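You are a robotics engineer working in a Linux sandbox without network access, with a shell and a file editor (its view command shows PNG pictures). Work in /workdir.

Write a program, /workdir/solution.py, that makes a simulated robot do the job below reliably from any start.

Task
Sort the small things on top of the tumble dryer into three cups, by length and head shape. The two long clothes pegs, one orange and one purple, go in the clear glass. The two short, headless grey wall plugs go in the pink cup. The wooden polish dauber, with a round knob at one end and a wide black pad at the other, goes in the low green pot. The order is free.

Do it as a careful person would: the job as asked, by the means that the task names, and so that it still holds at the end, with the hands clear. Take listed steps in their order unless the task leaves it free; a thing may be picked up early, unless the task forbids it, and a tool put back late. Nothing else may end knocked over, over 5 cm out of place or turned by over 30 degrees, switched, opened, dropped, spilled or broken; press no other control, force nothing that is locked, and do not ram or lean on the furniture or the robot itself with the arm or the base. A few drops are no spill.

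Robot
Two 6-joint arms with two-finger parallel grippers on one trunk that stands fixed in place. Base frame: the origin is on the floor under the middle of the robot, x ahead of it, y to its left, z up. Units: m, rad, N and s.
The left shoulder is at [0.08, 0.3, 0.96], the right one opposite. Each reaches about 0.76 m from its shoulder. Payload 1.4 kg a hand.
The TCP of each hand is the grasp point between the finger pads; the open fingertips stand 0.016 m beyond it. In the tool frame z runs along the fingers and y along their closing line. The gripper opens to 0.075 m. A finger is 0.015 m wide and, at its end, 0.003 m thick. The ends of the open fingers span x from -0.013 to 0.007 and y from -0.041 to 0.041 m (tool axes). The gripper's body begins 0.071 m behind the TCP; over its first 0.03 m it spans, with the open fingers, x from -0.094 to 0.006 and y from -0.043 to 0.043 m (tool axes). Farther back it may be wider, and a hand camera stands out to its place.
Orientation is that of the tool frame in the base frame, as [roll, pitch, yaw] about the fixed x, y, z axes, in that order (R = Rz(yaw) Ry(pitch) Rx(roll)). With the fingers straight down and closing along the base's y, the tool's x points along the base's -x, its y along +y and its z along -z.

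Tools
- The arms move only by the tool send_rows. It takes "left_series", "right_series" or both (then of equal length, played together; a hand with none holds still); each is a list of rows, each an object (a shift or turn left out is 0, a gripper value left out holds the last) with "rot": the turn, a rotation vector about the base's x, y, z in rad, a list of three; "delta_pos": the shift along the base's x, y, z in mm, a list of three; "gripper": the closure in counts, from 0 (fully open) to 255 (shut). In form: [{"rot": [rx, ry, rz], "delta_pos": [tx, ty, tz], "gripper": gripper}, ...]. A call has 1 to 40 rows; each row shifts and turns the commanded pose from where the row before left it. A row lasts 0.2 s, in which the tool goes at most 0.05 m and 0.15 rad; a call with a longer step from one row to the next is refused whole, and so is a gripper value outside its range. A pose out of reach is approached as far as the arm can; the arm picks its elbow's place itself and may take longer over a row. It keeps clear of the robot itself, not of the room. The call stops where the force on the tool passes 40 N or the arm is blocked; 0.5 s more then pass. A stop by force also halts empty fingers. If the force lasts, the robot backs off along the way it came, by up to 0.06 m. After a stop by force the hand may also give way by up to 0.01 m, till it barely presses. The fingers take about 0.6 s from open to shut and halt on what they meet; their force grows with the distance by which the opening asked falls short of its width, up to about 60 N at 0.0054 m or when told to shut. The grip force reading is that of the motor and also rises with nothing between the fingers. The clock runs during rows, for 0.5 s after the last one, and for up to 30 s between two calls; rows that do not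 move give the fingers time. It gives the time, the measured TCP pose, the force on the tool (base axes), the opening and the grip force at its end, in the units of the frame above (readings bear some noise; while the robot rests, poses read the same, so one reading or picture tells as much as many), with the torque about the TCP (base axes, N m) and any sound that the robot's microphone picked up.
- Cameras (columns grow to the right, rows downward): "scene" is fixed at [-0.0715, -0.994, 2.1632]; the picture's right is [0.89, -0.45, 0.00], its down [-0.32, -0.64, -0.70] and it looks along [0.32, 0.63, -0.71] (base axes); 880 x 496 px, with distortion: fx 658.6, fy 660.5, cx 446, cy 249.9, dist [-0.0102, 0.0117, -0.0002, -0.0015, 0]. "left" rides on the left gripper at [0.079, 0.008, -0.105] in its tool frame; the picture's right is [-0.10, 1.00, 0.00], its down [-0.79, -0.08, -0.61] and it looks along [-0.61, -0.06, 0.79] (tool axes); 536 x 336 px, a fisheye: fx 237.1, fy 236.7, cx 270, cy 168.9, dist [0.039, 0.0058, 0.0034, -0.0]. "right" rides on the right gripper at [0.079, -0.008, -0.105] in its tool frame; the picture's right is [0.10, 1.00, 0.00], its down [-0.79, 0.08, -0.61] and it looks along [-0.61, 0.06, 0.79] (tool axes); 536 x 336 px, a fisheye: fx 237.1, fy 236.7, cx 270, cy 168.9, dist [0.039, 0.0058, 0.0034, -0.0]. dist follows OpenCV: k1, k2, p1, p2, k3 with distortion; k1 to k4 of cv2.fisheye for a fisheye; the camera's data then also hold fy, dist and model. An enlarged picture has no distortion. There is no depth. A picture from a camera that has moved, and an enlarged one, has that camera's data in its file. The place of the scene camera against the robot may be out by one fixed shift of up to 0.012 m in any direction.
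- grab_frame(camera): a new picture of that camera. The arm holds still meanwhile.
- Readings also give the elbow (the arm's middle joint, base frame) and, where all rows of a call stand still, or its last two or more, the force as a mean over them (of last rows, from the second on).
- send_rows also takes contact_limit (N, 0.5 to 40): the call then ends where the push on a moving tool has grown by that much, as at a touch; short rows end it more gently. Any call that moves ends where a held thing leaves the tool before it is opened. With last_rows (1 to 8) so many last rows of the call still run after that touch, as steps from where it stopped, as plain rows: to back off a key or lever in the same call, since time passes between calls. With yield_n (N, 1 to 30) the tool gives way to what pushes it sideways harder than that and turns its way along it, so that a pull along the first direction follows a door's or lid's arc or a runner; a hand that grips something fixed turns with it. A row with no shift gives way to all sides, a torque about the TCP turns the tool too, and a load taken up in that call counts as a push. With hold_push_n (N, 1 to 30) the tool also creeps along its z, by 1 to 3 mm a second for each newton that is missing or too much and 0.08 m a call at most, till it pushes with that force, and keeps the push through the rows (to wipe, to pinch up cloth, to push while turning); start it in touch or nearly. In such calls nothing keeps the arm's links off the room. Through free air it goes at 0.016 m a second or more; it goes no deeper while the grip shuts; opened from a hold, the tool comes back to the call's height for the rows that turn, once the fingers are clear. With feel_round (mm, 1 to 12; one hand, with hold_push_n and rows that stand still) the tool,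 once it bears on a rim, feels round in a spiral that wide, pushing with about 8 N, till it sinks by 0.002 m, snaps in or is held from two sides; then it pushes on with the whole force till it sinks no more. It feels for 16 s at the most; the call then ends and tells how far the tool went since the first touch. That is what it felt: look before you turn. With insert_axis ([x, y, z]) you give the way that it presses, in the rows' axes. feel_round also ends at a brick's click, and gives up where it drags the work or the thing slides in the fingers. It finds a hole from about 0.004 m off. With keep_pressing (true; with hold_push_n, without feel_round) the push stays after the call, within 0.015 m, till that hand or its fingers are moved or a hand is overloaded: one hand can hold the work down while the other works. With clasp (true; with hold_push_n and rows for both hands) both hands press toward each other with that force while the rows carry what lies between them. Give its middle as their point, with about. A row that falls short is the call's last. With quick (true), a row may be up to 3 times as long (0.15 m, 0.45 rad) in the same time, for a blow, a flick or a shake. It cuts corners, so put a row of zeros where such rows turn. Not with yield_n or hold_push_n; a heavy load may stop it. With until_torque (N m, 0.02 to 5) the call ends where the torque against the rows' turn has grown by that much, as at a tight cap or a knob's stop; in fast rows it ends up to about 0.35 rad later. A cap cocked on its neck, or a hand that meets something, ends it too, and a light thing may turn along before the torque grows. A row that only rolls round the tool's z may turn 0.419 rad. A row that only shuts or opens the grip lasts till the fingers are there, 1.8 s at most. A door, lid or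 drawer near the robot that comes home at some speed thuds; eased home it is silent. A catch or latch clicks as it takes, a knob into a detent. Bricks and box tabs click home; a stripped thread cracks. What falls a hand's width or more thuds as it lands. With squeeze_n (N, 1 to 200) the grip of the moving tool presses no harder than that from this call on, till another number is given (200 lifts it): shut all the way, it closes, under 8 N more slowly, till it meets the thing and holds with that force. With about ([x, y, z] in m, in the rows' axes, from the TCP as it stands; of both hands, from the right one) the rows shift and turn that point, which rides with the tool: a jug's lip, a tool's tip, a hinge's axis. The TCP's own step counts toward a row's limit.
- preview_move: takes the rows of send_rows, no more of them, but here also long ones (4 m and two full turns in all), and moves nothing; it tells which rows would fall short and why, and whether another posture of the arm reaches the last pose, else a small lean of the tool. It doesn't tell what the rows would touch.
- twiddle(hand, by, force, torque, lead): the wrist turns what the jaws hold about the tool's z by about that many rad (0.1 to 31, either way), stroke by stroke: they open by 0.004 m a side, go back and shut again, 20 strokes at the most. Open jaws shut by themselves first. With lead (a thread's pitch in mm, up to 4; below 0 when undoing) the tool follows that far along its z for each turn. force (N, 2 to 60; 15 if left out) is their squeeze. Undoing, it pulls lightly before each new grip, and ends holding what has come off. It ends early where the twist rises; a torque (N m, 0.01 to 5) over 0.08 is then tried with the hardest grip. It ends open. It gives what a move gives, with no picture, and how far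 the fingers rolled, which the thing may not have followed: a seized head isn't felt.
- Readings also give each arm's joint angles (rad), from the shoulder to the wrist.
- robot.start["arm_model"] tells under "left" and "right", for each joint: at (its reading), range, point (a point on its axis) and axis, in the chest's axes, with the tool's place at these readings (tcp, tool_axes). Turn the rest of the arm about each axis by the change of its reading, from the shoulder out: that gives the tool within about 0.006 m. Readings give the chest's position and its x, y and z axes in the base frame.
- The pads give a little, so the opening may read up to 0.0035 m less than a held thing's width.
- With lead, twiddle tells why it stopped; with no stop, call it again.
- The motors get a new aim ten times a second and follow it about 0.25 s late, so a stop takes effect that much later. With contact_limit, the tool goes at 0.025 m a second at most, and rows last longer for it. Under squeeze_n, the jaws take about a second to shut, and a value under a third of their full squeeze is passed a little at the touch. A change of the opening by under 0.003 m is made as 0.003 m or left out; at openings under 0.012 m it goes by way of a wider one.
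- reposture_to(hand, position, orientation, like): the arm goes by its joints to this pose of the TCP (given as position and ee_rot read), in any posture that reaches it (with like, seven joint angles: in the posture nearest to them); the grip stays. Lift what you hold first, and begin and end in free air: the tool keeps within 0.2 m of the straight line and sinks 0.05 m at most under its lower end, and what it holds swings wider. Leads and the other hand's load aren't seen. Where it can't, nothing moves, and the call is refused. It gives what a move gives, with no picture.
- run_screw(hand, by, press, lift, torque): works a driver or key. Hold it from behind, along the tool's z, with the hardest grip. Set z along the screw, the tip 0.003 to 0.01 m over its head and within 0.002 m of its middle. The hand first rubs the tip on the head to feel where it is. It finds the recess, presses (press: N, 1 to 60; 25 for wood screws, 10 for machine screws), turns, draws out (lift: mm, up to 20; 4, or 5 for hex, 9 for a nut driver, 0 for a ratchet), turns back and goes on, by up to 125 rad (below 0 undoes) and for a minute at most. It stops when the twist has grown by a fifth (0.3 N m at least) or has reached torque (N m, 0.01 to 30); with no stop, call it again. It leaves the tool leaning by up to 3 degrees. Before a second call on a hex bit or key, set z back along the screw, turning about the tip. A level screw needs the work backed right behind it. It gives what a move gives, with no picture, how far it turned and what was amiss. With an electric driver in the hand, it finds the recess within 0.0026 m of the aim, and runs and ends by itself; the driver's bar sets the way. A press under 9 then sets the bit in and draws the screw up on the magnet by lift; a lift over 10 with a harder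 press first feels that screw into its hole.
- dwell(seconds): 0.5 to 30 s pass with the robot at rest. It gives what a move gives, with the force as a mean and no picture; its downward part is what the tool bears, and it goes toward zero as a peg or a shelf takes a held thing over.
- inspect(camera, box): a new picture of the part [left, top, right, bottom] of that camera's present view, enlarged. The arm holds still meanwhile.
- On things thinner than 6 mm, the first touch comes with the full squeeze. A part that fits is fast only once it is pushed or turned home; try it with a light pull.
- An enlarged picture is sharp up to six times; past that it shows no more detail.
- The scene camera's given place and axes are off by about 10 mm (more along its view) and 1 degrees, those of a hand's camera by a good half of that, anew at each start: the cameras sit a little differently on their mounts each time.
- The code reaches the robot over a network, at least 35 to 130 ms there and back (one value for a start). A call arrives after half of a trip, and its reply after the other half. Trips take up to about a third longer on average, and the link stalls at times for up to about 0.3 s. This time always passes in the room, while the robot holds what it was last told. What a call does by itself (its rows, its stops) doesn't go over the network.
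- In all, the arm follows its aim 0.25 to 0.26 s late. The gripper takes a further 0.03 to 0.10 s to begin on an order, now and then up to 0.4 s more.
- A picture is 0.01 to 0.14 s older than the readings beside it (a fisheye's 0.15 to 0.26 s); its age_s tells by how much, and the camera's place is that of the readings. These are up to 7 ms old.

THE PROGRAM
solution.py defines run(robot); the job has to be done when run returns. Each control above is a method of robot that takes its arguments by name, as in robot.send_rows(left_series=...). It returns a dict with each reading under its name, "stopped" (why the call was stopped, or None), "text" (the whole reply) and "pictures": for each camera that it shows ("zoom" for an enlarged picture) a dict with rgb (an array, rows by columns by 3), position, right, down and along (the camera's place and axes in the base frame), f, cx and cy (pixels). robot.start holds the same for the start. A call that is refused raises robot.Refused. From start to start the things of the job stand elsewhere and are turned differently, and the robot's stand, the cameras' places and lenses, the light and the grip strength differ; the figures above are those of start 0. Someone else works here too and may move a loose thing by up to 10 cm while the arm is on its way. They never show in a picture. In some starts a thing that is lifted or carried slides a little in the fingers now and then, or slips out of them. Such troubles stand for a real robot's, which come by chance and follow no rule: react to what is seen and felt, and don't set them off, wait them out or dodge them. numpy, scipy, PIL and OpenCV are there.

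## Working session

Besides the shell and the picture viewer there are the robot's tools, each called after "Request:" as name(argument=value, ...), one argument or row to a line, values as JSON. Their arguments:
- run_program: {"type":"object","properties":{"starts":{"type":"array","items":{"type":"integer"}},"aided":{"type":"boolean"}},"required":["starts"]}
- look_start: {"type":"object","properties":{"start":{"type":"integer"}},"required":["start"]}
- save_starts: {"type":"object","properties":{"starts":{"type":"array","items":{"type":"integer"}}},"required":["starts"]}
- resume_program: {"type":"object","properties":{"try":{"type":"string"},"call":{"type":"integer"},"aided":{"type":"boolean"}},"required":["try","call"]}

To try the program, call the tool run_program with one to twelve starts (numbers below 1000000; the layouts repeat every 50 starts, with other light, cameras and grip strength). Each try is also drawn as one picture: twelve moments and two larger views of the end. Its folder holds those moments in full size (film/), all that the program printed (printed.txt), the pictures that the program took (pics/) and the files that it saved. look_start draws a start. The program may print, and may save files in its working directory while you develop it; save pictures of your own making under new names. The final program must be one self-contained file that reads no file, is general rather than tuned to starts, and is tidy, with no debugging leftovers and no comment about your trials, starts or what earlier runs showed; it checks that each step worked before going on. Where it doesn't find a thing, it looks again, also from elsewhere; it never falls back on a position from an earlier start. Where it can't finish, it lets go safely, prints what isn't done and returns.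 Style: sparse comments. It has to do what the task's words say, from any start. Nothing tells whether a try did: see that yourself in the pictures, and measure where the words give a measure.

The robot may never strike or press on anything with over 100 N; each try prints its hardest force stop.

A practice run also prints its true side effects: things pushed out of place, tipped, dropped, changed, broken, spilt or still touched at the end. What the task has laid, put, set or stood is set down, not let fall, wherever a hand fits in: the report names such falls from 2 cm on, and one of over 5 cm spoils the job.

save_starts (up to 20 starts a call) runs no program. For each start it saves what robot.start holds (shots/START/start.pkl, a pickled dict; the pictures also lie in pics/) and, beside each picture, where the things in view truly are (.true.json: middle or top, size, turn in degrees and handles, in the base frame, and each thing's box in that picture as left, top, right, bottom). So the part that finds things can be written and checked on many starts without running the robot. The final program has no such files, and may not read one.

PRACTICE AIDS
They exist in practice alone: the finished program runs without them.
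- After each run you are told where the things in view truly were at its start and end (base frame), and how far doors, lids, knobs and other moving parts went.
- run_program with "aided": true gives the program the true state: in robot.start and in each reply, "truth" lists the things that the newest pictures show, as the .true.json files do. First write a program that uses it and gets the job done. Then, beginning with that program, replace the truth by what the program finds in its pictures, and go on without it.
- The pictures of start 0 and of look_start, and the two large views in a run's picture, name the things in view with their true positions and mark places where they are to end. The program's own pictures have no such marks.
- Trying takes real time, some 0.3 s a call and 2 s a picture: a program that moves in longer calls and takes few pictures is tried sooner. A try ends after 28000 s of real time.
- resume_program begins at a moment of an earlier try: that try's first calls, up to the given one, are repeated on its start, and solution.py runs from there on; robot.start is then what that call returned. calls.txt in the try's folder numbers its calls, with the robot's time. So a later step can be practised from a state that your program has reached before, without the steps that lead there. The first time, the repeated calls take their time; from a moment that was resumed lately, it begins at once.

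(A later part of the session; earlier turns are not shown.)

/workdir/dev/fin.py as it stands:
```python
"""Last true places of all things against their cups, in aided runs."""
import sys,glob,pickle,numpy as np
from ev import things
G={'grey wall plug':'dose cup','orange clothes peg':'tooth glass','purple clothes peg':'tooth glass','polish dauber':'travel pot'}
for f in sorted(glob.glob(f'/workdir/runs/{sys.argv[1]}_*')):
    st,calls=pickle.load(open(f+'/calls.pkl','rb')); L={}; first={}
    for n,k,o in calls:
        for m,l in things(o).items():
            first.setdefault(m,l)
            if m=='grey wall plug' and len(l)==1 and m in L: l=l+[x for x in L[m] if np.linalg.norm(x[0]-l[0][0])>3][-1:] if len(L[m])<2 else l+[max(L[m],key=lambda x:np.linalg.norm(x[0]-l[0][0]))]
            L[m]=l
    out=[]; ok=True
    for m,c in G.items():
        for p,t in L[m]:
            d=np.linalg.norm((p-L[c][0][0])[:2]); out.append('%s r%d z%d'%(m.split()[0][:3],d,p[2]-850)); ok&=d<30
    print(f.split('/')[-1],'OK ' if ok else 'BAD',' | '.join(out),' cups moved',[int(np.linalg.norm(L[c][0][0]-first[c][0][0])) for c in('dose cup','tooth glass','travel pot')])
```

Request:
run_program(
  starts=[200,204,210,215,230,231,216,219,220,223],
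  aided=true,
)

```text
start 200: the program ran to its end; ended at 364 s after 191 calls; force stops 0; side effects: none; picture: runs/014_start200/film.png
truly, at the start (base frame, m): grey wall plug middle [0.467, 0.1, 0.854], turned 72.0 degrees; dose cup top [0.508, 0.264, 0.854], turned 109.0 degrees; grey wall plug middle [0.472, 0.189, 0.854], turned -162.0 degrees; orange clothes peg middle [0.382, -0.096, 0.855], turned 64.0 degrees; tooth glass top [0.566, -0.249, 0.862], turned 65.0 degrees; purple clothes peg middle [0.442, -0.167, 0.855], turned 126.0 degrees; polish dauber middle [0.448, 0.001, 0.892], turned -142.0 degrees; travel pot top [0.543, -0.06, 0.854], turned 62.0 degrees; pink dosing cup middle [0.508, 0.264, 0.88], turned 109.0 degrees; tumble dryer start button middle [0.344, -0.245, 0.76], slid to -0.0 (shut 0.0, open 0.002); purple clothes peg jaw middle [0.451, -0.163, 0.855], turned to -0.0 degrees (shut 0.0, open 20.0); tumble dryer water tank middle [0.418, 0.198, 0.768], slid to 0.0 (shut 0.0, open 0.2); tooth glass middle [0.566, -0.249, 0.896], turned 65.0 degrees; orange clothes peg jaw middle [0.39, -0.101, 0.855], turned to -0.0 degrees (shut 0.0, open 20.0); tumble dryer power button middle [0.344, -0.14, 0.76], slid to -0.0 (shut 0.0, open 0.002); green travel pot middle [0.543, -0.06, 0.868], turned 62.0 degrees
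truly, at the end (base frame, m): grey wall plug middle [0.512, 0.269, 0.866], turned 54.0 degrees; dose cup top [0.505, 0.266, 0.854], turned 110.0 degrees; grey wall plug middle [0.509, 0.265, 0.858], turned -91.0 degrees; orange clothes peg middle [0.565, -0.255, 0.901], turned 169.0 degrees; tooth glass top [0.566, -0.249, 0.862], turned 65.0 degrees; polish dauber middle [0.543, -0.06, 0.896], turned -155.0 degrees; travel pot top [0.543, -0.06, 0.854], turned 62.0 degrees; pink dosing cup middle [0.505, 0.266, 0.88], turned 110.0 degrees; tumble dryer start button middle [0.344, -0.245, 0.76], slid to -0.0 (shut 0.0, open 0.002); orange clothes peg jaw middle [0.566, -0.246, 0.903], turned to -0.0 degrees (shut 0.0, open 20.0); tooth glass middle [0.566, -0.249, 0.896], turned 65.0 degrees; tumble dryer water tank middle [0.418, 0.198, 0.768], slid to 0.0 (shut 0.0, open 0.2)
truly, parts that move: tumble dryer start button slides from 0 (shut) to 2 (open) mm: -0 at the start, -0 to -0 on the way, -0 at the end; purple clothes peg jaw turns from 0 (shut) to 20 (open) degrees: -0 at the start, -0 to -0 on the way, -0 at the end; tumble dryer water tank slides from 0 (shut) to 200 (open) mm: 0 at the start, 0 to 0 on the way, 0 at the end; orange clothes peg jaw turns from 0 (shut) to 20 (open) degrees: -0 at the start, -0 to -0 on the way, -0 at the end; tumble dryer power button slides from 0 (shut) to 2 (open) mm: -0 at the start, -0 to -0 on the way, -0 at the end; tumble dryer program dial turns from 0 (shut) to 315 (open) degrees: -0 at the start, -0 to -0 on the way, -0 at the end; tumble dryer door turns from 0 (shut) to 130 (open) degrees: 0 at the start, 0 to 0 on the way, 0 at the end; spin dryer lid turns from 0 (shut) to 100 (open) degrees: -0 at the start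, -0 to -0 on the way, -0 at the end

start 204: the program ran to its end; ended at 290 s after 156 calls; force stops 0; side effects: none; picture: runs/014_start204/film.png
truly, at the start (base frame, m): grey wall plug middle [0.526, 0.127, 0.854], turned -109.0 degrees; dose cup top [0.622, 0.163, 0.854], turned 118.0 degrees; grey wall plug middle [0.521, 0.159, 0.854], turned 92.0 degrees; orange clothes peg middle [0.52, -0.015, 0.855], turned -141.0 degrees; tooth glass top [0.617, -0.077, 0.862], turned 82.0 degrees; purple clothes peg middle [0.466, -0.185, 0.855], turned 83.0 degrees; polish dauber middle [0.701, 0.013, 0.892], turned 83.0 degrees; travel pot top [0.802, 0.177, 0.854], turned -94.0 degrees; purple clothes peg jaw middle [0.475, -0.188, 0.855], turned to -0.0 degrees (shut 0.0, open 20.0); tumble dryer water tank middle [0.468, 0.248, 0.768], slid to 0.0 (shut 0.0, open 0.2); tumble dryer start button middle [0.394, -0.195, 0.76], slid to -0.0 (shut 0.0, open 0.002); tumble dryer power button middle [0.394, -0.09, 0.76], slid to -0.0 (shut 0.0, open 0.002); tumble dryer program dial middle [0.386, 0.065, 0.776], turned to -0.0 degrees (shut 0.0, open 315.0); pink dosing cup middle [0.622, 0.163, 0.88], turned 118.0 degrees; tooth glass middle [0.617, -0.077, 0.896], turned 82.0 degrees; orange clothes peg jaw middle [0.515, -0.006, 0.855], turned to -0.0 degrees (shut 0.0, open 20.0)
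truly, at the end (base frame, m): dose cup top [0.623, 0.163, 0.854], turned 118.0 degrees; orange clothes peg middle [0.623, -0.079, 0.887], turned -153.0 degrees; tooth glass top [0.62, -0.076, 0.862], turned 83.0 degrees; purple clothes peg middle [0.623, -0.084, 0.898], turned -172.0 degrees; polish dauber middle [0.8, 0.18, 0.896], turned 89.0 degrees; travel pot top [0.802, 0.177, 0.854], turned -94.0 degrees; tumble dryer water tank middle [0.468, 0.248, 0.768], slid to 0.0 (shut 0.0, open 0.2); tumble dryer start button middle [0.394, -0.195, 0.76], slid to -0.0 (shut 0.0, open 0.002)
truly, parts that move: purple clothes peg jaw turns from 0 (shut) to 20 (open) degrees: -0 at the start, -0 to -0 on the way, -0 at the end; tumble dryer water tank slides from 0 (shut) to 200 (open) mm: 0 at the start, 0 to 0 on the way, 0 at the end; tumble dryer start button slides from 0 (shut) to 2 (open) mm: -0 at the start, -0 to -0 on the way, -0 at the end; tumble dryer power button slides from 0 (shut) to 2 (open) mm: -0 at the start, -0 to -0 on the way, -0 at the end; tumble dryer program dial turns from 0 (shut) to 315 (open) degrees: -0 at the start, -0 to -0 on the way, -0 at the end; orange clothes peg jaw turns from 0 (shut) to 20 (open) degrees: -0 at the start, -0 to -0 on the way, -0 at the end; detergent cupboard light button slides from 0 (shut) to 2 (open) mm: -0 at the start, -0 to -0 on the way, -0 at the end; spin dryer lid turns from 0 (shut) to 100 (open) degrees: -0 at the start, -0 to -0 on the way, -0 at the end

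start 210: the program ran to its end; ended at 314 s after 158 calls; force stops 0; side effects: none; picture: runs/014_start210/film.png
truly, at the start (base frame, m): grey wall plug middle [0.541, 0.183, 0.854], turned -168.0 degrees; dose cup top [0.744, 0.254, 0.854], turned 57.0 degrees; grey wall plug middle [0.474, 0.145, 0.854], turned -81.0 degrees; orange clothes peg middle [0.459, 0.017, 0.855], turned -33.0 degrees; tooth glass top [0.659, -0.041, 0.862], turned 42.0 degrees; purple clothes peg middle [0.521, -0.195, 0.855], turned 99.0 degrees; polish dauber middle [0.651, 0.078, 0.892], turned 62.0 degrees; travel pot top [0.768, 0.027, 0.854], turned 33.0 degrees; tumble dryer start button middle [0.394, -0.245, 0.76], slid to -0.0 (shut 0.0, open 0.002); tumble dryer water tank middle [0.468, 0.198, 0.768], slid to 0.0 (shut 0.0, open 0.2); purple clothes peg jaw middle [0.531, -0.195, 0.855], turned to -0.0 degrees (shut 0.0, open 20.0); tumble dryer power button middle [0.394, -0.14, 0.76], slid to -0.0 (shut 0.0, open 0.002); orange clothes peg jaw middle [0.452, 0.01, 0.855], turned to -0.0 degrees (shut 0.0, open 20.0); tumble dryer program dial middle [0.386, 0.015, 0.776], turned to -0.0 degrees (shut 0.0, open 315.0); pink dosing cup middle [0.744, 0.254, 0.88], turned 57.0 degrees; tooth glass middle [0.659, -0.041, 0.896], turned 42.0 degrees
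truly, at the end (base frame, m): dose cup top [0.745, 0.254, 0.854], turned 56.0 degrees; orange clothes peg middle [0.677, -0.049, 0.898], turned 166.0 degrees; tooth glass top [0.659, -0.041, 0.862], turned 42.0 degrees; purple clothes peg middle [0.661, -0.038, 0.889], turned -160.0 degrees; polish dauber middle [0.771, 0.025, 0.896], turned 60.0 degrees; travel pot top [0.768, 0.027, 0.854], turned 33.0 degrees; tumble dryer start button middle [0.394, -0.245, 0.76], slid to -0.0 (shut 0.0, open 0.002)
truly, parts that move: tumble dryer start button slides from 0 (shut) to 2 (open) mm: -0 at the start, -0 to -0 on the way, -0 at the end; tumble dryer water tank slides from 0 (shut) to 200 (open) mm: 0 at the start, 0 to 0 on the way, 0 at the end; purple clothes peg jaw turns from 0 (shut) to 20 (open) degrees: -0 at the start, -0 to -0 on the way, -0 at the end; tumble dryer power button slides from 0 (shut) to 2 (open) mm: -0 at the start, -0 to -0 on the way, -0 at the end; orange clothes peg jaw turns from 0 (shut) to 20 (open) degrees: -0 at the start, -0 to -0 on the way, -0 at the end; tumble dryer program dial turns from 0 (shut) to 315 (open) degrees: -0 at the start, -0 to -0 on the way, -0 at the end; spin dryer lid turns from 0 (shut) to 100 (open) degrees: -0 at the start, -0 to -0 on the way, -0 at the end; detergent cupboard light button slides from 0 (shut) to 2 (open) mm: -0 at the start, -0 to -0 on the way, -0 at the end

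start 215: the program ran to its end; ended at 456 s after 223 calls; force stops 0; side effects: none; picture: runs/014_start215/film.png
truly, at the start (base frame, m): grey wall plug middle [0.478, 0.142, 0.854], turned -37.0 degrees; dose cup top [0.746, 0.219, 0.854], turned 57.0 degrees; grey wall plug middle [0.566, 0.262, 0.854], turned -63.0 degrees; orange clothes peg middle [0.431, -0.079, 0.855], turned -113.0 degrees; tooth glass top [0.628, -0.24, 0.862], turned 86.0 degrees; purple clothes peg middle [0.448, -0.252, 0.855], turned -53.0 degrees; polish dauber middle [0.582, 0.098, 0.892], turned 144.0 degrees; travel pot top [0.748, 0.004, 0.854], turned 21.0 degrees; purple clothes peg jaw middle [0.439, -0.257, 0.855], turned to -0.0 degrees (shut 0.0, open 20.0); tumble dryer start button middle [0.344, -0.245, 0.76], slid to -0.0 (shut 0.0, open 0.002); tumble dryer water tank middle [0.418, 0.198, 0.768], slid to 0.0 (shut 0.0, open 0.2); tumble dryer power button middle [0.344, -0.14, 0.76], slid to -0.0 (shut 0.0, open 0.002); orange clothes peg jaw middle [0.422, -0.074, 0.855], turned to -0.0 degrees (shut 0.0, open 20.0); tooth glass middle [0.628, -0.24, 0.896], turned 86.0 degrees; tumble dryer program dial middle [0.336, 0.015, 0.776], turned to -0.0 degrees (shut 0.0, open 315.0); pink dosing cup middle [0.746, 0.219, 0.88], turned 57.0 degrees
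truly, at the end (base frame, m): dose cup top [0.751, 0.219, 0.854], turned 58.0 degrees; orange clothes peg middle [0.629, -0.243, 0.887], turned -175.0 degrees; tooth glass top [0.627, -0.24, 0.862], turned 86.0 degrees; purple clothes peg middle [0.629, -0.247, 0.9], turned -166.0 degrees; polish dauber middle [0.743, 0.014, 0.896], turned 147.0 degrees; travel pot top [0.745, 0.008, 0.854], turned 21.0 degrees; tumble dryer start button middle [0.344, -0.245, 0.76], slid to -0.0 (shut 0.0, open 0.002); tumble dryer water tank middle [0.418, 0.198, 0.768], slid to 0.0 (shut 0.0, open 0.2)
truly, parts that move: purple clothes peg jaw turns from 0 (shut) to 20 (open) degrees: -0 at the start, -0 to -0 on the way, -0 at the end; tumble dryer start button slides from 0 (shut) to 2 (open) mm: -0 at the start, -0 to -0 on the way, -0 at the end; tumble dryer water tank slides from 0 (shut) to 200 (open) mm: 0 at the start, 0 to 0 on the way, 0 at the end; tumble dryer power button slides from 0 (shut) to 2 (open) mm: -0 at the start, -0 to -0 on the way, -0 at the end; orange clothes peg jaw turns from 0 (shut) to 20 (open) degrees: -0 at the start, -0 to -0 on the way, -0 at the end; tumble dryer program dial turns from 0 (shut) to 315 (open) degrees: -0 at the start, -0 to -0 on the way, -0 at the end; spin dryer lid turns from 0 (shut) to 100 (open) degrees: -0 at the start, -0 to -0 on the way, -0 at the end; dehumidifier dial turns from 0 (shut) to 180 (open) degrees: 0 at the start, 0 to 0 on the way, 0 at the end
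Looking again: the purple peg is not seen in its place
Looking again: stopped in row 6 (left hand): the held thing left the tool; the commanded pose is now the measured one

start 230: the program ran to its end; ended at 274 s after 152 calls; force stops 0; side effects: none; picture: runs/014_start230/film.png
truly, at the start (base frame, m): grey wall plug middle [0.507, 0.074, 0.854], turned 63.0 degrees; dose cup top [0.767, 0.117, 0.854], turned 88.0 degrees; grey wall plug middle [0.675, 0.18, 0.854], turned -106.0 degrees; orange clothes peg middle [0.482, -0.056, 0.855], turned 106.0 degrees; tooth glass top [0.711, -0.214, 0.862], turned 172.0 degrees; purple clothes peg middle [0.547, -0.19, 0.855], turned 169.0 degrees; polish dauber middle [0.685, 0.022, 0.892], turned -171.0 degrees; travel pot top [0.768, -0.048, 0.854], turned 107.0 degrees; tumble dryer start button middle [0.394, -0.245, 0.76], slid to -0.0 (shut 0.0, open 0.002); tumble dryer water tank middle [0.468, 0.198, 0.768], slid to 0.0 (shut 0.0, open 0.2); purple clothes peg jaw middle [0.55, -0.181, 0.855], turned to -0.0 degrees (shut 0.0, open 20.0); tumble dryer power button middle [0.394, -0.14, 0.76], slid to -0.0 (shut 0.0, open 0.002); orange clothes peg jaw middle [0.492, -0.055, 0.855], turned to -0.0 degrees (shut 0.0, open 20.0); tumble dryer program dial middle [0.386, 0.015, 0.776], turned to -0.0 degrees (shut 0.0, open 315.0); tooth glass middle [0.711, -0.214, 0.896], turned 172.0 degrees; pink dosing cup middle [0.767, 0.117, 0.88], turned 88.0 degrees
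truly, at the end (base frame, m): grey wall plug middle [0.776, 0.109, 0.858], turned -45.0 degrees; dose cup top [0.767, 0.118, 0.854], turned 87.0 degrees; tooth glass top [0.711, -0.214, 0.862], turned 172.0 degrees; polish dauber middle [0.758, -0.051, 0.896], turned -178.0 degrees; travel pot top [0.765, -0.049, 0.854], turned 108.0 degrees; tumble dryer start button middle [0.394, -0.245, 0.76], slid to -0.0 (shut 0.0, open 0.002)
truly, parts that move: tumble dryer start button slides from 0 (shut) to 2 (open) mm: -0 at the start, -0 to -0 on the way, -0 at the end; tumble dryer water tank slides from 0 (shut) to 200 (open) mm: 0 at the start, 0 to 0 on the way, 0 at the end; purple clothes peg jaw turns from 0 (shut) to 20 (open) degrees: -0 at the start, -0 to -0 on the way, -0 at the end; tumble dryer power button slides from 0 (shut) to 2 (open) mm: -0 at the start, -0 to -0 on the way, -0 at the end; orange clothes peg jaw turns from 0 (shut) to 20 (open) degrees: -0 at the start, -0 to -0 on the way, -0 at the end; tumble dryer program dial turns from 0 (shut) to 315 (open) degrees: -0 at the start, -0 to -0 on the way, -0 at the end

start 231: the program ran to its end; ended at 551 s after 266 calls; force stops 0; side effects: none; picture: runs/014_start231/film.png
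truly, at the start (base frame, m): grey wall plug middle [0.567, 0.157, 0.854], turned -51.0 degrees; dose cup top [0.633, 0.252, 0.854], turned -77.0 degrees; grey wall plug middle [0.442, 0.182, 0.854], turned 65.0 degrees; orange clothes peg middle [0.472, -0.077, 0.855], turned 31.0 degrees; tooth glass top [0.638, -0.155, 0.862], turned -116.0 degrees; purple clothes peg middle [0.511, -0.198, 0.855], turned -4.0 degrees; polish dauber middle [0.704, 0.127, 0.892], turned -160.0 degrees; travel pot top [0.776, 0.158, 0.854], turned 176.0 degrees; tumble dryer water tank middle [0.468, 0.248, 0.768], slid to 0.0 (shut 0.0, open 0.2); purple clothes peg jaw middle [0.509, -0.208, 0.855], turned to -0.0 degrees (shut 0.0, open 20.0); tumble dryer start button middle [0.394, -0.195, 0.76], slid to -0.0 (shut 0.0, open 0.002); orange clothes peg jaw middle [0.476, -0.086, 0.855], turned to -0.0 degrees (shut 0.0, open 20.0); pink dosing cup middle [0.633, 0.252, 0.88], turned -77.0 degrees; tumble dryer power button middle [0.394, -0.09, 0.76], slid to -0.0 (shut 0.0, open 0.002); tumble dryer program dial middle [0.386, 0.065, 0.776], turned to -0.0 degrees (shut 0.0, open 315.0); tooth glass middle [0.638, -0.155, 0.896], turned -116.0 degrees
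truly, at the end (base frame, m): grey wall plug middle [0.631, 0.255, 0.858], turned -43.0 degrees; grey wall plug middle [0.639, 0.239, 0.862], turned -80.0 degrees; tooth glass top [0.638, -0.155, 0.862], turned -116.0 degrees; purple clothes peg middle [0.645, -0.163, 0.9], turned -158.0 degrees; polish dauber middle [0.773, 0.147, 0.896], turned -162.0 degrees; travel pot top [0.775, 0.155, 0.854], turned 177.0 degrees; tumble dryer water tank middle [0.468, 0.248, 0.768], slid to 0.0 (shut 0.0, open 0.2); tumble dryer start button middle [0.394, -0.195, 0.76], slid to -0.0 (shut 0.0, open 0.002)
truly, parts that move: tumble dryer water tank slides from 0 (shut) to 200 (open) mm: 0 at the start, 0 to 0 on the way, 0 at the end; purple clothes peg jaw turns from 0 (shut) to 20 (open) degrees: -0 at the start, -0 to -0 on the way, -0 at the end; tumble dryer start button slides from 0 (shut) to 2 (open) mm: -0 at the start, -0 to -0 on the way, -0 at the end; orange clothes peg jaw turns from 0 (shut) to 20 (open) degrees: -0 at the start, -0 to -0 on the way, -0 at the end; tumble dryer power button slides from 0 (shut) to 2 (open) mm: -0 at the start, -0 to -0 on the way, -0 at the end; tumble dryer program dial turns from 0 (shut) to 315 (open) degrees: -0 at the start, -0 to -0 on the way, -0 at the end
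Looking again: the plug is not seen in its place

start 216: the program ran to its end; ended at 289 s after 152 calls; force stops 0; side effects: none; picture: runs/014_start216/film.png
truly, at the start (base frame, m): grey wall plug middle [0.431, 0.149, 0.854], turned -28.0 degrees; dose cup top [0.59, 0.238, 0.854], turned -73.0 degrees; grey wall plug middle [0.434, 0.282, 0.854], turned -154.0 degrees; orange clothes peg middle [0.464, -0.062, 0.855], turned 124.0 degrees; tooth glass top [0.579, -0.166, 0.862], turned -65.0 degrees; purple clothes peg middle [0.383, -0.044, 0.855], turned 174.0 degrees; polish dauber middle [0.482, 0.085, 0.892], turned -78.0 degrees; travel pot top [0.567, 0.013, 0.854], turned -81.0 degrees; tumble dryer water tank middle [0.418, 0.248, 0.768], slid to 0.0 (shut 0.0, open 0.2); tumble dryer start button middle [0.344, -0.195, 0.76], slid to -0.0 (shut 0.0, open 0.002); pink dosing cup middle [0.59, 0.238, 0.88], turned -73.0 degrees; tooth glass middle [0.579, -0.166, 0.896], turned -65.0 degrees; tumble dryer power button middle [0.344, -0.09, 0.76], slid to -0.0 (shut 0.0, open 0.002); orange clothes peg jaw middle [0.473, -0.058, 0.855], turned to -0.0 degrees (shut 0.0, open 20.0); tumble dryer program dial middle [0.336, 0.065, 0.776], turned to -0.0 degrees (shut 0.0, open 315.0); purple clothes peg jaw middle [0.386, -0.035, 0.855], turned to -0.0 degrees (shut 0.0, open 20.0)
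truly, at the end (base frame, m): grey wall plug middle [0.591, 0.241, 0.866], turned -88.0 degrees; tooth glass top [0.579, -0.166, 0.862], turned -65.0 degrees; purple clothes peg middle [0.584, -0.174, 0.902], turned -164.0 degrees; polish dauber middle [0.565, 0.014, 0.896], turned -83.0 degrees; travel pot top [0.567, 0.013, 0.854], turned -81.0 degrees; tumble dryer water tank middle [0.418, 0.248, 0.768], slid to 0.0 (shut 0.0, open 0.2); tumble dryer start button middle [0.344, -0.195, 0.76], slid to -0.0 (shut 0.0, open 0.002)
truly, parts that move: tumble dryer water tank slides from 0 (shut) to 200 (open) mm: 0 at the start, 0 to 0 on the way, 0 at the end; tumble dryer start button slides from 0 (shut) to 2 (open) mm: -0 at the start, -0 to -0 on the way, -0 at the end; tumble dryer power button slides from 0 (shut) to 2 (open) mm: -0 at the start, -0 to -0 on the way, -0 at the end; orange clothes peg jaw turns from 0 (shut) to 20 (open) degrees: -0 at the start, -0 to -0 on the way, -0 at the end; tumble dryer program dial turns from 0 (shut) to 315 (open) degrees: -0 at the start, -0 to -0 on the way, -0 at the end; purple clothes peg jaw turns from 0 (shut) to 20 (open) degrees: -0 at the start, -0 to -0 on the way, -0 at the end

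start 219: the program ran to its end; ended at 438 s after 228 calls; force stops 0; side effects: none; picture: runs/014_start219/film.png
truly, at the start (base frame, m): grey wall plug middle [0.428, 0.145, 0.854], turned 40.0 degrees; dose cup top [0.54, 0.253, 0.854], turned 89.0 degrees; grey wall plug middle [0.43, 0.244, 0.854], turned -122.0 degrees; orange clothes peg middle [0.441, 0.031, 0.855], turned -134.0 degrees; tooth glass top [0.585, -0.124, 0.862], turned 172.0 degrees; purple clothes peg middle [0.463, -0.193, 0.855], turned -121.0 degrees; polish dauber middle [0.49, 0.143, 0.892], turned -71.0 degrees; travel pot top [0.633, 0.086, 0.854], turned -71.0 degrees; purple clothes peg jaw middle [0.456, -0.186, 0.855], turned to -0.0 degrees (shut 0.0, open 20.0); tumble dryer water tank middle [0.418, 0.248, 0.768], slid to 0.0 (shut 0.0, open 0.2); pink dosing cup middle [0.54, 0.253, 0.88], turned 89.0 degrees; tumble dryer start button middle [0.344, -0.195, 0.76], slid to -0.0 (shut 0.0, open 0.002); tumble dryer power button middle [0.344, -0.09, 0.76], slid to -0.0 (shut 0.0, open 0.002); tooth glass middle [0.585, -0.124, 0.896], turned 172.0 degrees; orange clothes peg jaw middle [0.435, 0.039, 0.855], turned to -0.0 degrees (shut 0.0, open 20.0); tumble dryer program dial middle [0.336, 0.065, 0.776], turned to -0.0 degrees (shut 0.0, open 315.0)
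truly, at the end (base frame, m): grey wall plug middle [0.543, 0.265, 0.863], turned 50.0 degrees; dose cup top [0.543, 0.256, 0.854], turned 91.0 degrees; orange clothes peg middle [0.6, -0.136, 0.898], turned 158.0 degrees; tooth glass top [0.585, -0.124, 0.862], turned 172.0 degrees; purple clothes peg middle [0.585, -0.123, 0.894], turned -153.0 degrees; polish dauber middle [0.629, 0.088, 0.896], turned -156.0 degrees; travel pot top [0.633, 0.086, 0.854], turned -71.0 degrees; pink dosing cup middle [0.543, 0.256, 0.88], turned 91.0 degrees; tumble dryer water tank middle [0.418, 0.248, 0.768], slid to 0.0 (shut 0.0, open 0.2)
truly, parts that move: purple clothes peg jaw turns from 0 (shut) to 20 (open) degrees: -0 at the start, -0 to -0 on the way, -0 at the end; tumble dryer water tank slides from 0 (shut) to 200 (open) mm: 0 at the start, 0 to 0 on the way, 0 at the end; tumble dryer start button slides from 0 (shut) to 2 (open) mm: -0 at the start, -0 to -0 on the way, -0 at the end; tumble dryer power button slides from 0 (shut) to 2 (open) mm: -0 at the start, -0 to -0 on the way, -0 at the end; orange clothes peg jaw turns from 0 (shut) to 20 (open) degrees: -0 at the start, -0 to -0 on the way, -0 at the end; tumble dryer program dial turns from 0 (shut) to 315 (open) degrees: -0 at the start, -0 to -0 on the way, -0 at the end
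Looking again: stopped in row 4 (left hand): the held thing left the tool; the commanded pose is now the measured one

start 220: the program ran to its end; ended at 284 s after 150 calls; force stops 0; side effects: none; picture: runs/014_start220/film.png
truly, at the start (base frame, m): grey wall plug middle [0.424, 0.327, 0.854], turned 17.0 degrees; dose cup top [0.577, 0.3, 0.854], turned 65.0 degrees; grey wall plug middle [0.495, 0.254, 0.854], turned 77.0 degrees; orange clothes peg middle [0.481, -0.007, 0.855], turned 33.0 degrees; tooth glass top [0.596, -0.05, 0.862], turned -162.0 degrees; purple clothes peg middle [0.384, -0.101, 0.855], turned 10.0 degrees; polish dauber middle [0.616, 0.069, 0.892], turned 76.0 degrees; travel pot top [0.669, 0.244, 0.854], turned 83.0 degrees; tumble dryer water tank middle [0.418, 0.248, 0.768], slid to 0.0 (shut 0.0, open 0.2); tumble dryer start button middle [0.344, -0.195, 0.76], slid to -0.0 (shut 0.0, open 0.002); pink dosing cup middle [0.577, 0.3, 0.88], turned 65.0 degrees; purple clothes peg jaw middle [0.384, -0.111, 0.855], turned to -0.0 degrees (shut 0.0, open 20.0); tumble dryer power button middle [0.344, -0.09, 0.76], slid to -0.0 (shut 0.0, open 0.002); tumble dryer program dial middle [0.336, 0.065, 0.776], turned to -0.0 degrees (shut 0.0, open 315.0); green travel pot middle [0.669, 0.244, 0.868], turned 83.0 degrees; orange clothes peg jaw middle [0.485, -0.016, 0.855], turned to -0.0 degrees (shut 0.0, open 20.0)
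truly, at the end (base frame, m): grey wall plug middle [0.578, 0.299, 0.866], turned 89.0 degrees; orange clothes peg middle [0.594, -0.055, 0.887], turned -7.0 degrees; tooth glass top [0.596, -0.05, 0.862], turned -162.0 degrees; purple clothes peg middle [0.61, -0.064, 0.898], turned 72.0 degrees; polish dauber middle [0.668, 0.243, 0.896], turned 93.0 degrees; travel pot top [0.669, 0.244, 0.854], turned 83.0 degrees; pink dosing cup middle [0.577, 0.3, 0.88], turned 65.0 degrees; tumble dryer water tank middle [0.418, 0.248, 0.768], slid to 0.0 (shut 0.0, open 0.2); tumble dryer start button middle [0.344, -0.195, 0.76], slid to -0.0 (shut 0.0, open 0.002)
truly, parts that move: tumble dryer water tank slides from 0 (shut) to 200 (open) mm: 0 at the start, 0 to 0 on the way, 0 at the end; tumble dryer start button slides from 0 (shut) to 2 (open) mm: -0 at the start, -0 to -0 on the way, -0 at the end; purple clothes peg jaw turns from 0 (shut) to 20 (open) degrees: -0 at the start, -0 to -0 on the way, -0 at the end; tumble dryer power button slides from 0 (shut) to 2 (open) mm: -0 at the start, -0 to -0 on the way, -0 at the end; tumble dryer program dial turns from 0 (shut) to 315 (open) degrees: -0 at the start, -0 to -0 on the way, -0 at the end; orange clothes peg jaw turns from 0 (shut) to 20 (open) degrees: -0 at the start, -0 to -0 on the way, -0 at the end

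start 223: the program ran to its end; ended at 358 s after 182 calls; force stops 0; side effects: none; picture: runs/014_start223/film.png
truly, at the start (base frame, m): grey wall plug middle [0.494, 0.22, 0.854], turned 177.0 degrees; dose cup top [0.645, 0.238, 0.854], turned 158.0 degrees; grey wall plug middle [0.428, 0.319, 0.854], turned 61.0 degrees; orange clothes peg middle [0.434, -0.1, 0.855], turned -19.0 degrees; purple clothes peg middle [0.464, -0.013, 0.855], turned 32.0 degrees; polish dauber middle [0.501, 0.055, 0.892], turned 146.0 degrees; travel pot top [0.657, 0.098, 0.854], turned -78.0 degrees; tumble dryer water tank middle [0.418, 0.248, 0.768], slid to 0.0 (shut 0.0, open 0.2); tooth glass middle [0.481, -0.187, 0.896], turned -27.0 degrees; tumble dryer start button middle [0.344, -0.195, 0.76], slid to -0.0 (shut 0.0, open 0.002); orange clothes peg jaw middle [0.429, -0.109, 0.855], turned to -0.0 degrees (shut 0.0, open 20.0); tumble dryer power button middle [0.344, -0.09, 0.76], slid to -0.0 (shut 0.0, open 0.002); pink dosing cup middle [0.645, 0.238, 0.88], turned 158.0 degrees; tumble dryer program dial middle [0.336, 0.065, 0.776], turned to -0.0 degrees (shut 0.0, open 315.0); purple clothes peg jaw middle [0.468, -0.022, 0.855], turned to -0.0 degrees (shut 0.0, open 20.0); green travel pot middle [0.657, 0.098, 0.868], turned -78.0 degrees
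truly, at the end (base frame, m): dose cup top [0.648, 0.238, 0.854], turned 158.0 degrees; purple clothes peg middle [0.482, -0.202, 0.896], turned -165.0 degrees; polish dauber middle [0.661, 0.1, 0.896], turned 156.0 degrees; travel pot top [0.657, 0.098, 0.854], turned -78.0 degrees; tumble dryer water tank middle [0.418, 0.248, 0.768], slid to 0.0 (shut 0.0, open 0.2); purple clothes peg jaw middle [0.478, -0.194, 0.899], turned to -0.0 degrees (shut 0.0, open 20.0); tooth glass middle [0.482, -0.188, 0.896], turned -28.0 degrees; orange clothes peg jaw middle [0.483, -0.183, 0.888], turned to -0.0 degrees (shut 0.0, open 20.0); tumble dryer start button middle [0.344, -0.195, 0.76], slid to -0.0 (shut 0.0, open 0.002)
truly, parts that move: tumble dryer water tank slides from 0 (shut) to 200 (open) mm: 0 at the start, 0 to 0 on the way, 0 at the end; tumble dryer start button slides from 0 (shut) to 2 (open) mm: -0 at the start, -0 to -0 on the way, -0 at the end; orange clothes peg jaw turns from 0 (shut) to 20 (open) degrees: -0 at the start, -0 to -0 on the way, -0 at the end; tumble dryer power button slides from 0 (shut) to 2 (open) mm: -0 at the start, -0 to -0 on the way, -0 at the end; tumble dryer program dial turns from 0 (shut) to 315 (open) degrees: -0 at the start, -0 to -0 on the way, -0 at the end; purple clothes peg jaw turns from 0 (shut) to 20 (open) degrees: -0 at the start, -0 to -0 on the way, -0 at the end
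Looking again: the plug is not seen in its place
```

```bash
cd /workdir/dev; export OMP_NUM_THREADS=1 OPENBLAS_NUM_THREADS=1; cp devsol.py v014.py; python fin.py 014; cd ../runs; for r in 215 219 231 223; do echo == $r; grep -v '   line\|   grip\|inside' 014_start$r/log.txt | grep -B3 -A1 'TROUBLE' | cut -c1-330 | sed 's/powder box.*salt \[[^]]*\]//'; done; grep -B12 'left the tool' 014_start215/log.txt 014_start219/log.txt -h | cut -c1-150
```

```text
014_start200 OK  gre r7 z16 | gre r4 z8 | ora r6 z51 | pur r6 z38 | pol r0 z46  cups moved [3, 0, 0]
014_start204 OK  gre r11 z13 | gre r2 z8 | ora r4 z37 | pur r8 z48 | pol r3 z46  cups moved [1, 3, 0]
014_start210 OK  gre r11 z8 | gre r9 z8 | ora r19 z48 | pur r3 z39 | pol r3 z46  cups moved [1, 0, 0]
014_start215 OK  gre r6 z8 | gre r10 z8 | ora r3 z37 | pur r7 z50 | pol r6 z46  cups moved [5, 1, 5]
014_start216 OK  gre r3 z16 | gre r6 z8 | ora r1 z43 | pur r9 z52 | pol r2 z46  cups moved [1, 0, 0]
014_start219 OK  gre r9 z13 | gre r6 z8 | ora r19 z48 | pur r1 z44 | pol r4 z46  cups moved [4, 0, 0]
014_start220 OK  gre r1 z16 | gre r0 z8 | ora r5 z37 | pur r19 z48 | pol r1 z46  cups moved [0, 0, 0]
014_start223 OK  gre r7 z8 | gre r8 z8 | ora r5 z37 | pur r14 z46 | pol r4 z46  cups moved [3, 1, 0]
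014_start230 OK  gre r12 z8 | gre r12 z8 | ora r2 z37 | pur r12 z39 | pol r7 z46  cups moved [1, 0, 3]
014_start231 OK  gre r6 z8 | gre r12 z12 | ora r4 z37 | pur r10 z50 | pol r8 z46  cups moved [3, 0, 3]
== 215
PLAN @70 purple peg right tilt -17 0.018 open 0.044 cost 0.6 rel 1.4 tilt 46 z 81 foot 22
   see @73 purple peg score 0.67 share 0.99 shift [1.7 1.7] elbow 1.61
   see @75 purple peg score 0.00 share 0.99 shift [0. 0.] elbow 1.88
TROUBLE the purple peg is not seen in its place
STOCK @100  | orange peg None* | dauber None* | purple peg [ 509 -186  129] | plug [478 142  53] | plug [565 263  25]
PLAN @100 plug left tilt 9 0.006 open 0.034 cost 0.3 rel 3.3 tilt 63 z 62 foot 34
   see @104 plug score 0.54 share 0.98 shift [0.  1.8] elbow 0.89
   see @106 plug score 0.57 share 0.98 shift [0. 0.] elbow 1.27
TROUBLE stopped in row 6 (left hand): the held thing left the tool; the commanded pose is now the measured one
STOCK @133  | orange peg None* | dauber None* | purple peg [ 508 -185  129] | plug [639 106  38] | plug [568 258  24]
== 219
PLAN @26 dauber left tilt 48 0 open 0.058 cost 1.8 rel 0.7 tilt 49 z 79 foot 4
   see @30 dauber score 0.74 share 0.80 shift [0. 0.] elbow 1.84
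   see @32 dauber score 0.65 share 0.99 shift [0. 0.] elbow 1.95
TROUBLE stopped in row 4 (left hand): the held thing left the tool; the commanded pose is now the measured one
STOCK @58  | orange peg [436  35  46] | dauber [505 192  68] | purple peg [ 458 -191   58] | plug [428 246 151] | plug [426 147 129]
== 231
PLAN @129 plug left tilt -17 -0.006 open 0.034 cost 1.1 rel 1.8 tilt 40 z 47 foot 14
   see @133 plug score 0.47 share 0.97 shift [0. 0.] elbow 0.77
   see @135 plug score 0.03 share 0.98 shift [3.5 0. ] elbow 0.98
TROUBLE the plug is not seen in its place
STOCK @158  | orange peg [479 -84 119] | dauber None* | purple peg [477  41 161] | plug [440 182 156] | plug [485 114  39]
== 223
PLAN @88 plug left tilt -9 -0.006 open 0.034 cost 0.3 rel 1.9 tilt 40 z 47 foot 16
   see @91 plug score 0.56 share 0.98 shift [1.7 0. ] elbow 1.03
   see @93 plug score 0.22 share 0.98 shift [3.5 1.8] elbow 1.20
TROUBLE the plug is not seen in its place
STOCK @117  | orange peg None* | dauber None* | purple peg None* | plug [494 221  83] | plug [428 321 156]
TROUBLE the purple peg is not seen in its place
   inside orange peg 0.89
   inside dauber 0.86
STOCK @100 powder box [879  -6   5] | jug [864 198  10] | pink cup [745 219   0] | green pot [744   7   0] | glass [ 628 -242    0] | salt [ 795 -192 
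PLAN @100 plug left tilt 9 0.006 open 0.034 cost 0.3 rel 3.3 tilt 63 z 62 foot 34
   grip @103 0.034 0.034 0.0
   see @104 plug score 0.54 share 0.98 shift [0.  1.8] elbow 0.89
   see @106 plug score 0.57 share 0.98 shift [0. 0.] elbow 1.27
   line @107 [480.5 145.4 882.8] err [0.1 1.1 2.4] [ 0.1 -0.  -0.2] F [1.0, 0.2, 2.0] w 0.034
   line @108 [480.5 145.4 862.8] err [1.2 0.3 4.5] [-0.1 -0.2 -0.2] F [2.8, 0.0, 4.5] w 0.034
   grip @109 0 0.007 41.6
   line @110 [480.5 145.4 896.8] err [-1.1 -0.7 -2.6] [-0.2  0.3  0.1] F [0.8, 0.3, -2.0] w 0.007
TROUBLE stopped in row 6 (left hand): the held thing left the tool; the commanded pose is now the measured one
--
STOCK @26 powder box [822   4   5] | jug [804 209  -7] | pink cup [538 253   0] | green pot [631  87   0] | glass [ 585 -124    0] | salt [ 737 -183  
CAL [648.  59.] [-0.2 -0.1 -0.  -1.4  0.4  0.9  0.8  0.6  1.2] [ 0.5 -0.1 -0.4 -5.9 -2.3  0.4 -0.8 -0.6  2.3]
STOCK @26 powder box [824   2   7] | jug [806 209  -7] | pink cup [539 254   0] | green pot [633  87   0] | glass [ 586 -124    0] | salt [ 737 -183  
PLAN @26 dauber left tilt 48 0 open 0.058 cost 1.8 rel 0.7 tilt 49 z 79 foot 4
   grip @29 0.058 0.0584 0.1
   see @30 dauber score 0.74 share 0.80 shift [0. 0.] elbow 1.84
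   see @32 dauber score 0.65 share 0.99 shift [0. 0.] elbow 1.95
   line @33 [483.7 146.1 947.1] err [-0.6  0.6  0.2] [0.2 0.1 0.1] F [3.6, -0.6, 1.2] w 0.0584
   line @34 [483.7 146.1 925.1] err [ 0.2 -0.1  0.6] [0.2 0.1 0.1] F [-0.9, 0.6, 1.5] w 0.0584
   grip @35 0 0.0248 19.8
   line @36 [483.7 146.1 955.1] err [-1.2 -0.5 -2. ] [0.3 0.5 0.1] F [-0.6, 0.4, -3.5] w 0.0248
TROUBLE stopped in row 4 (left hand): the held thing left the tool; the commanded pose is now the measured one
```

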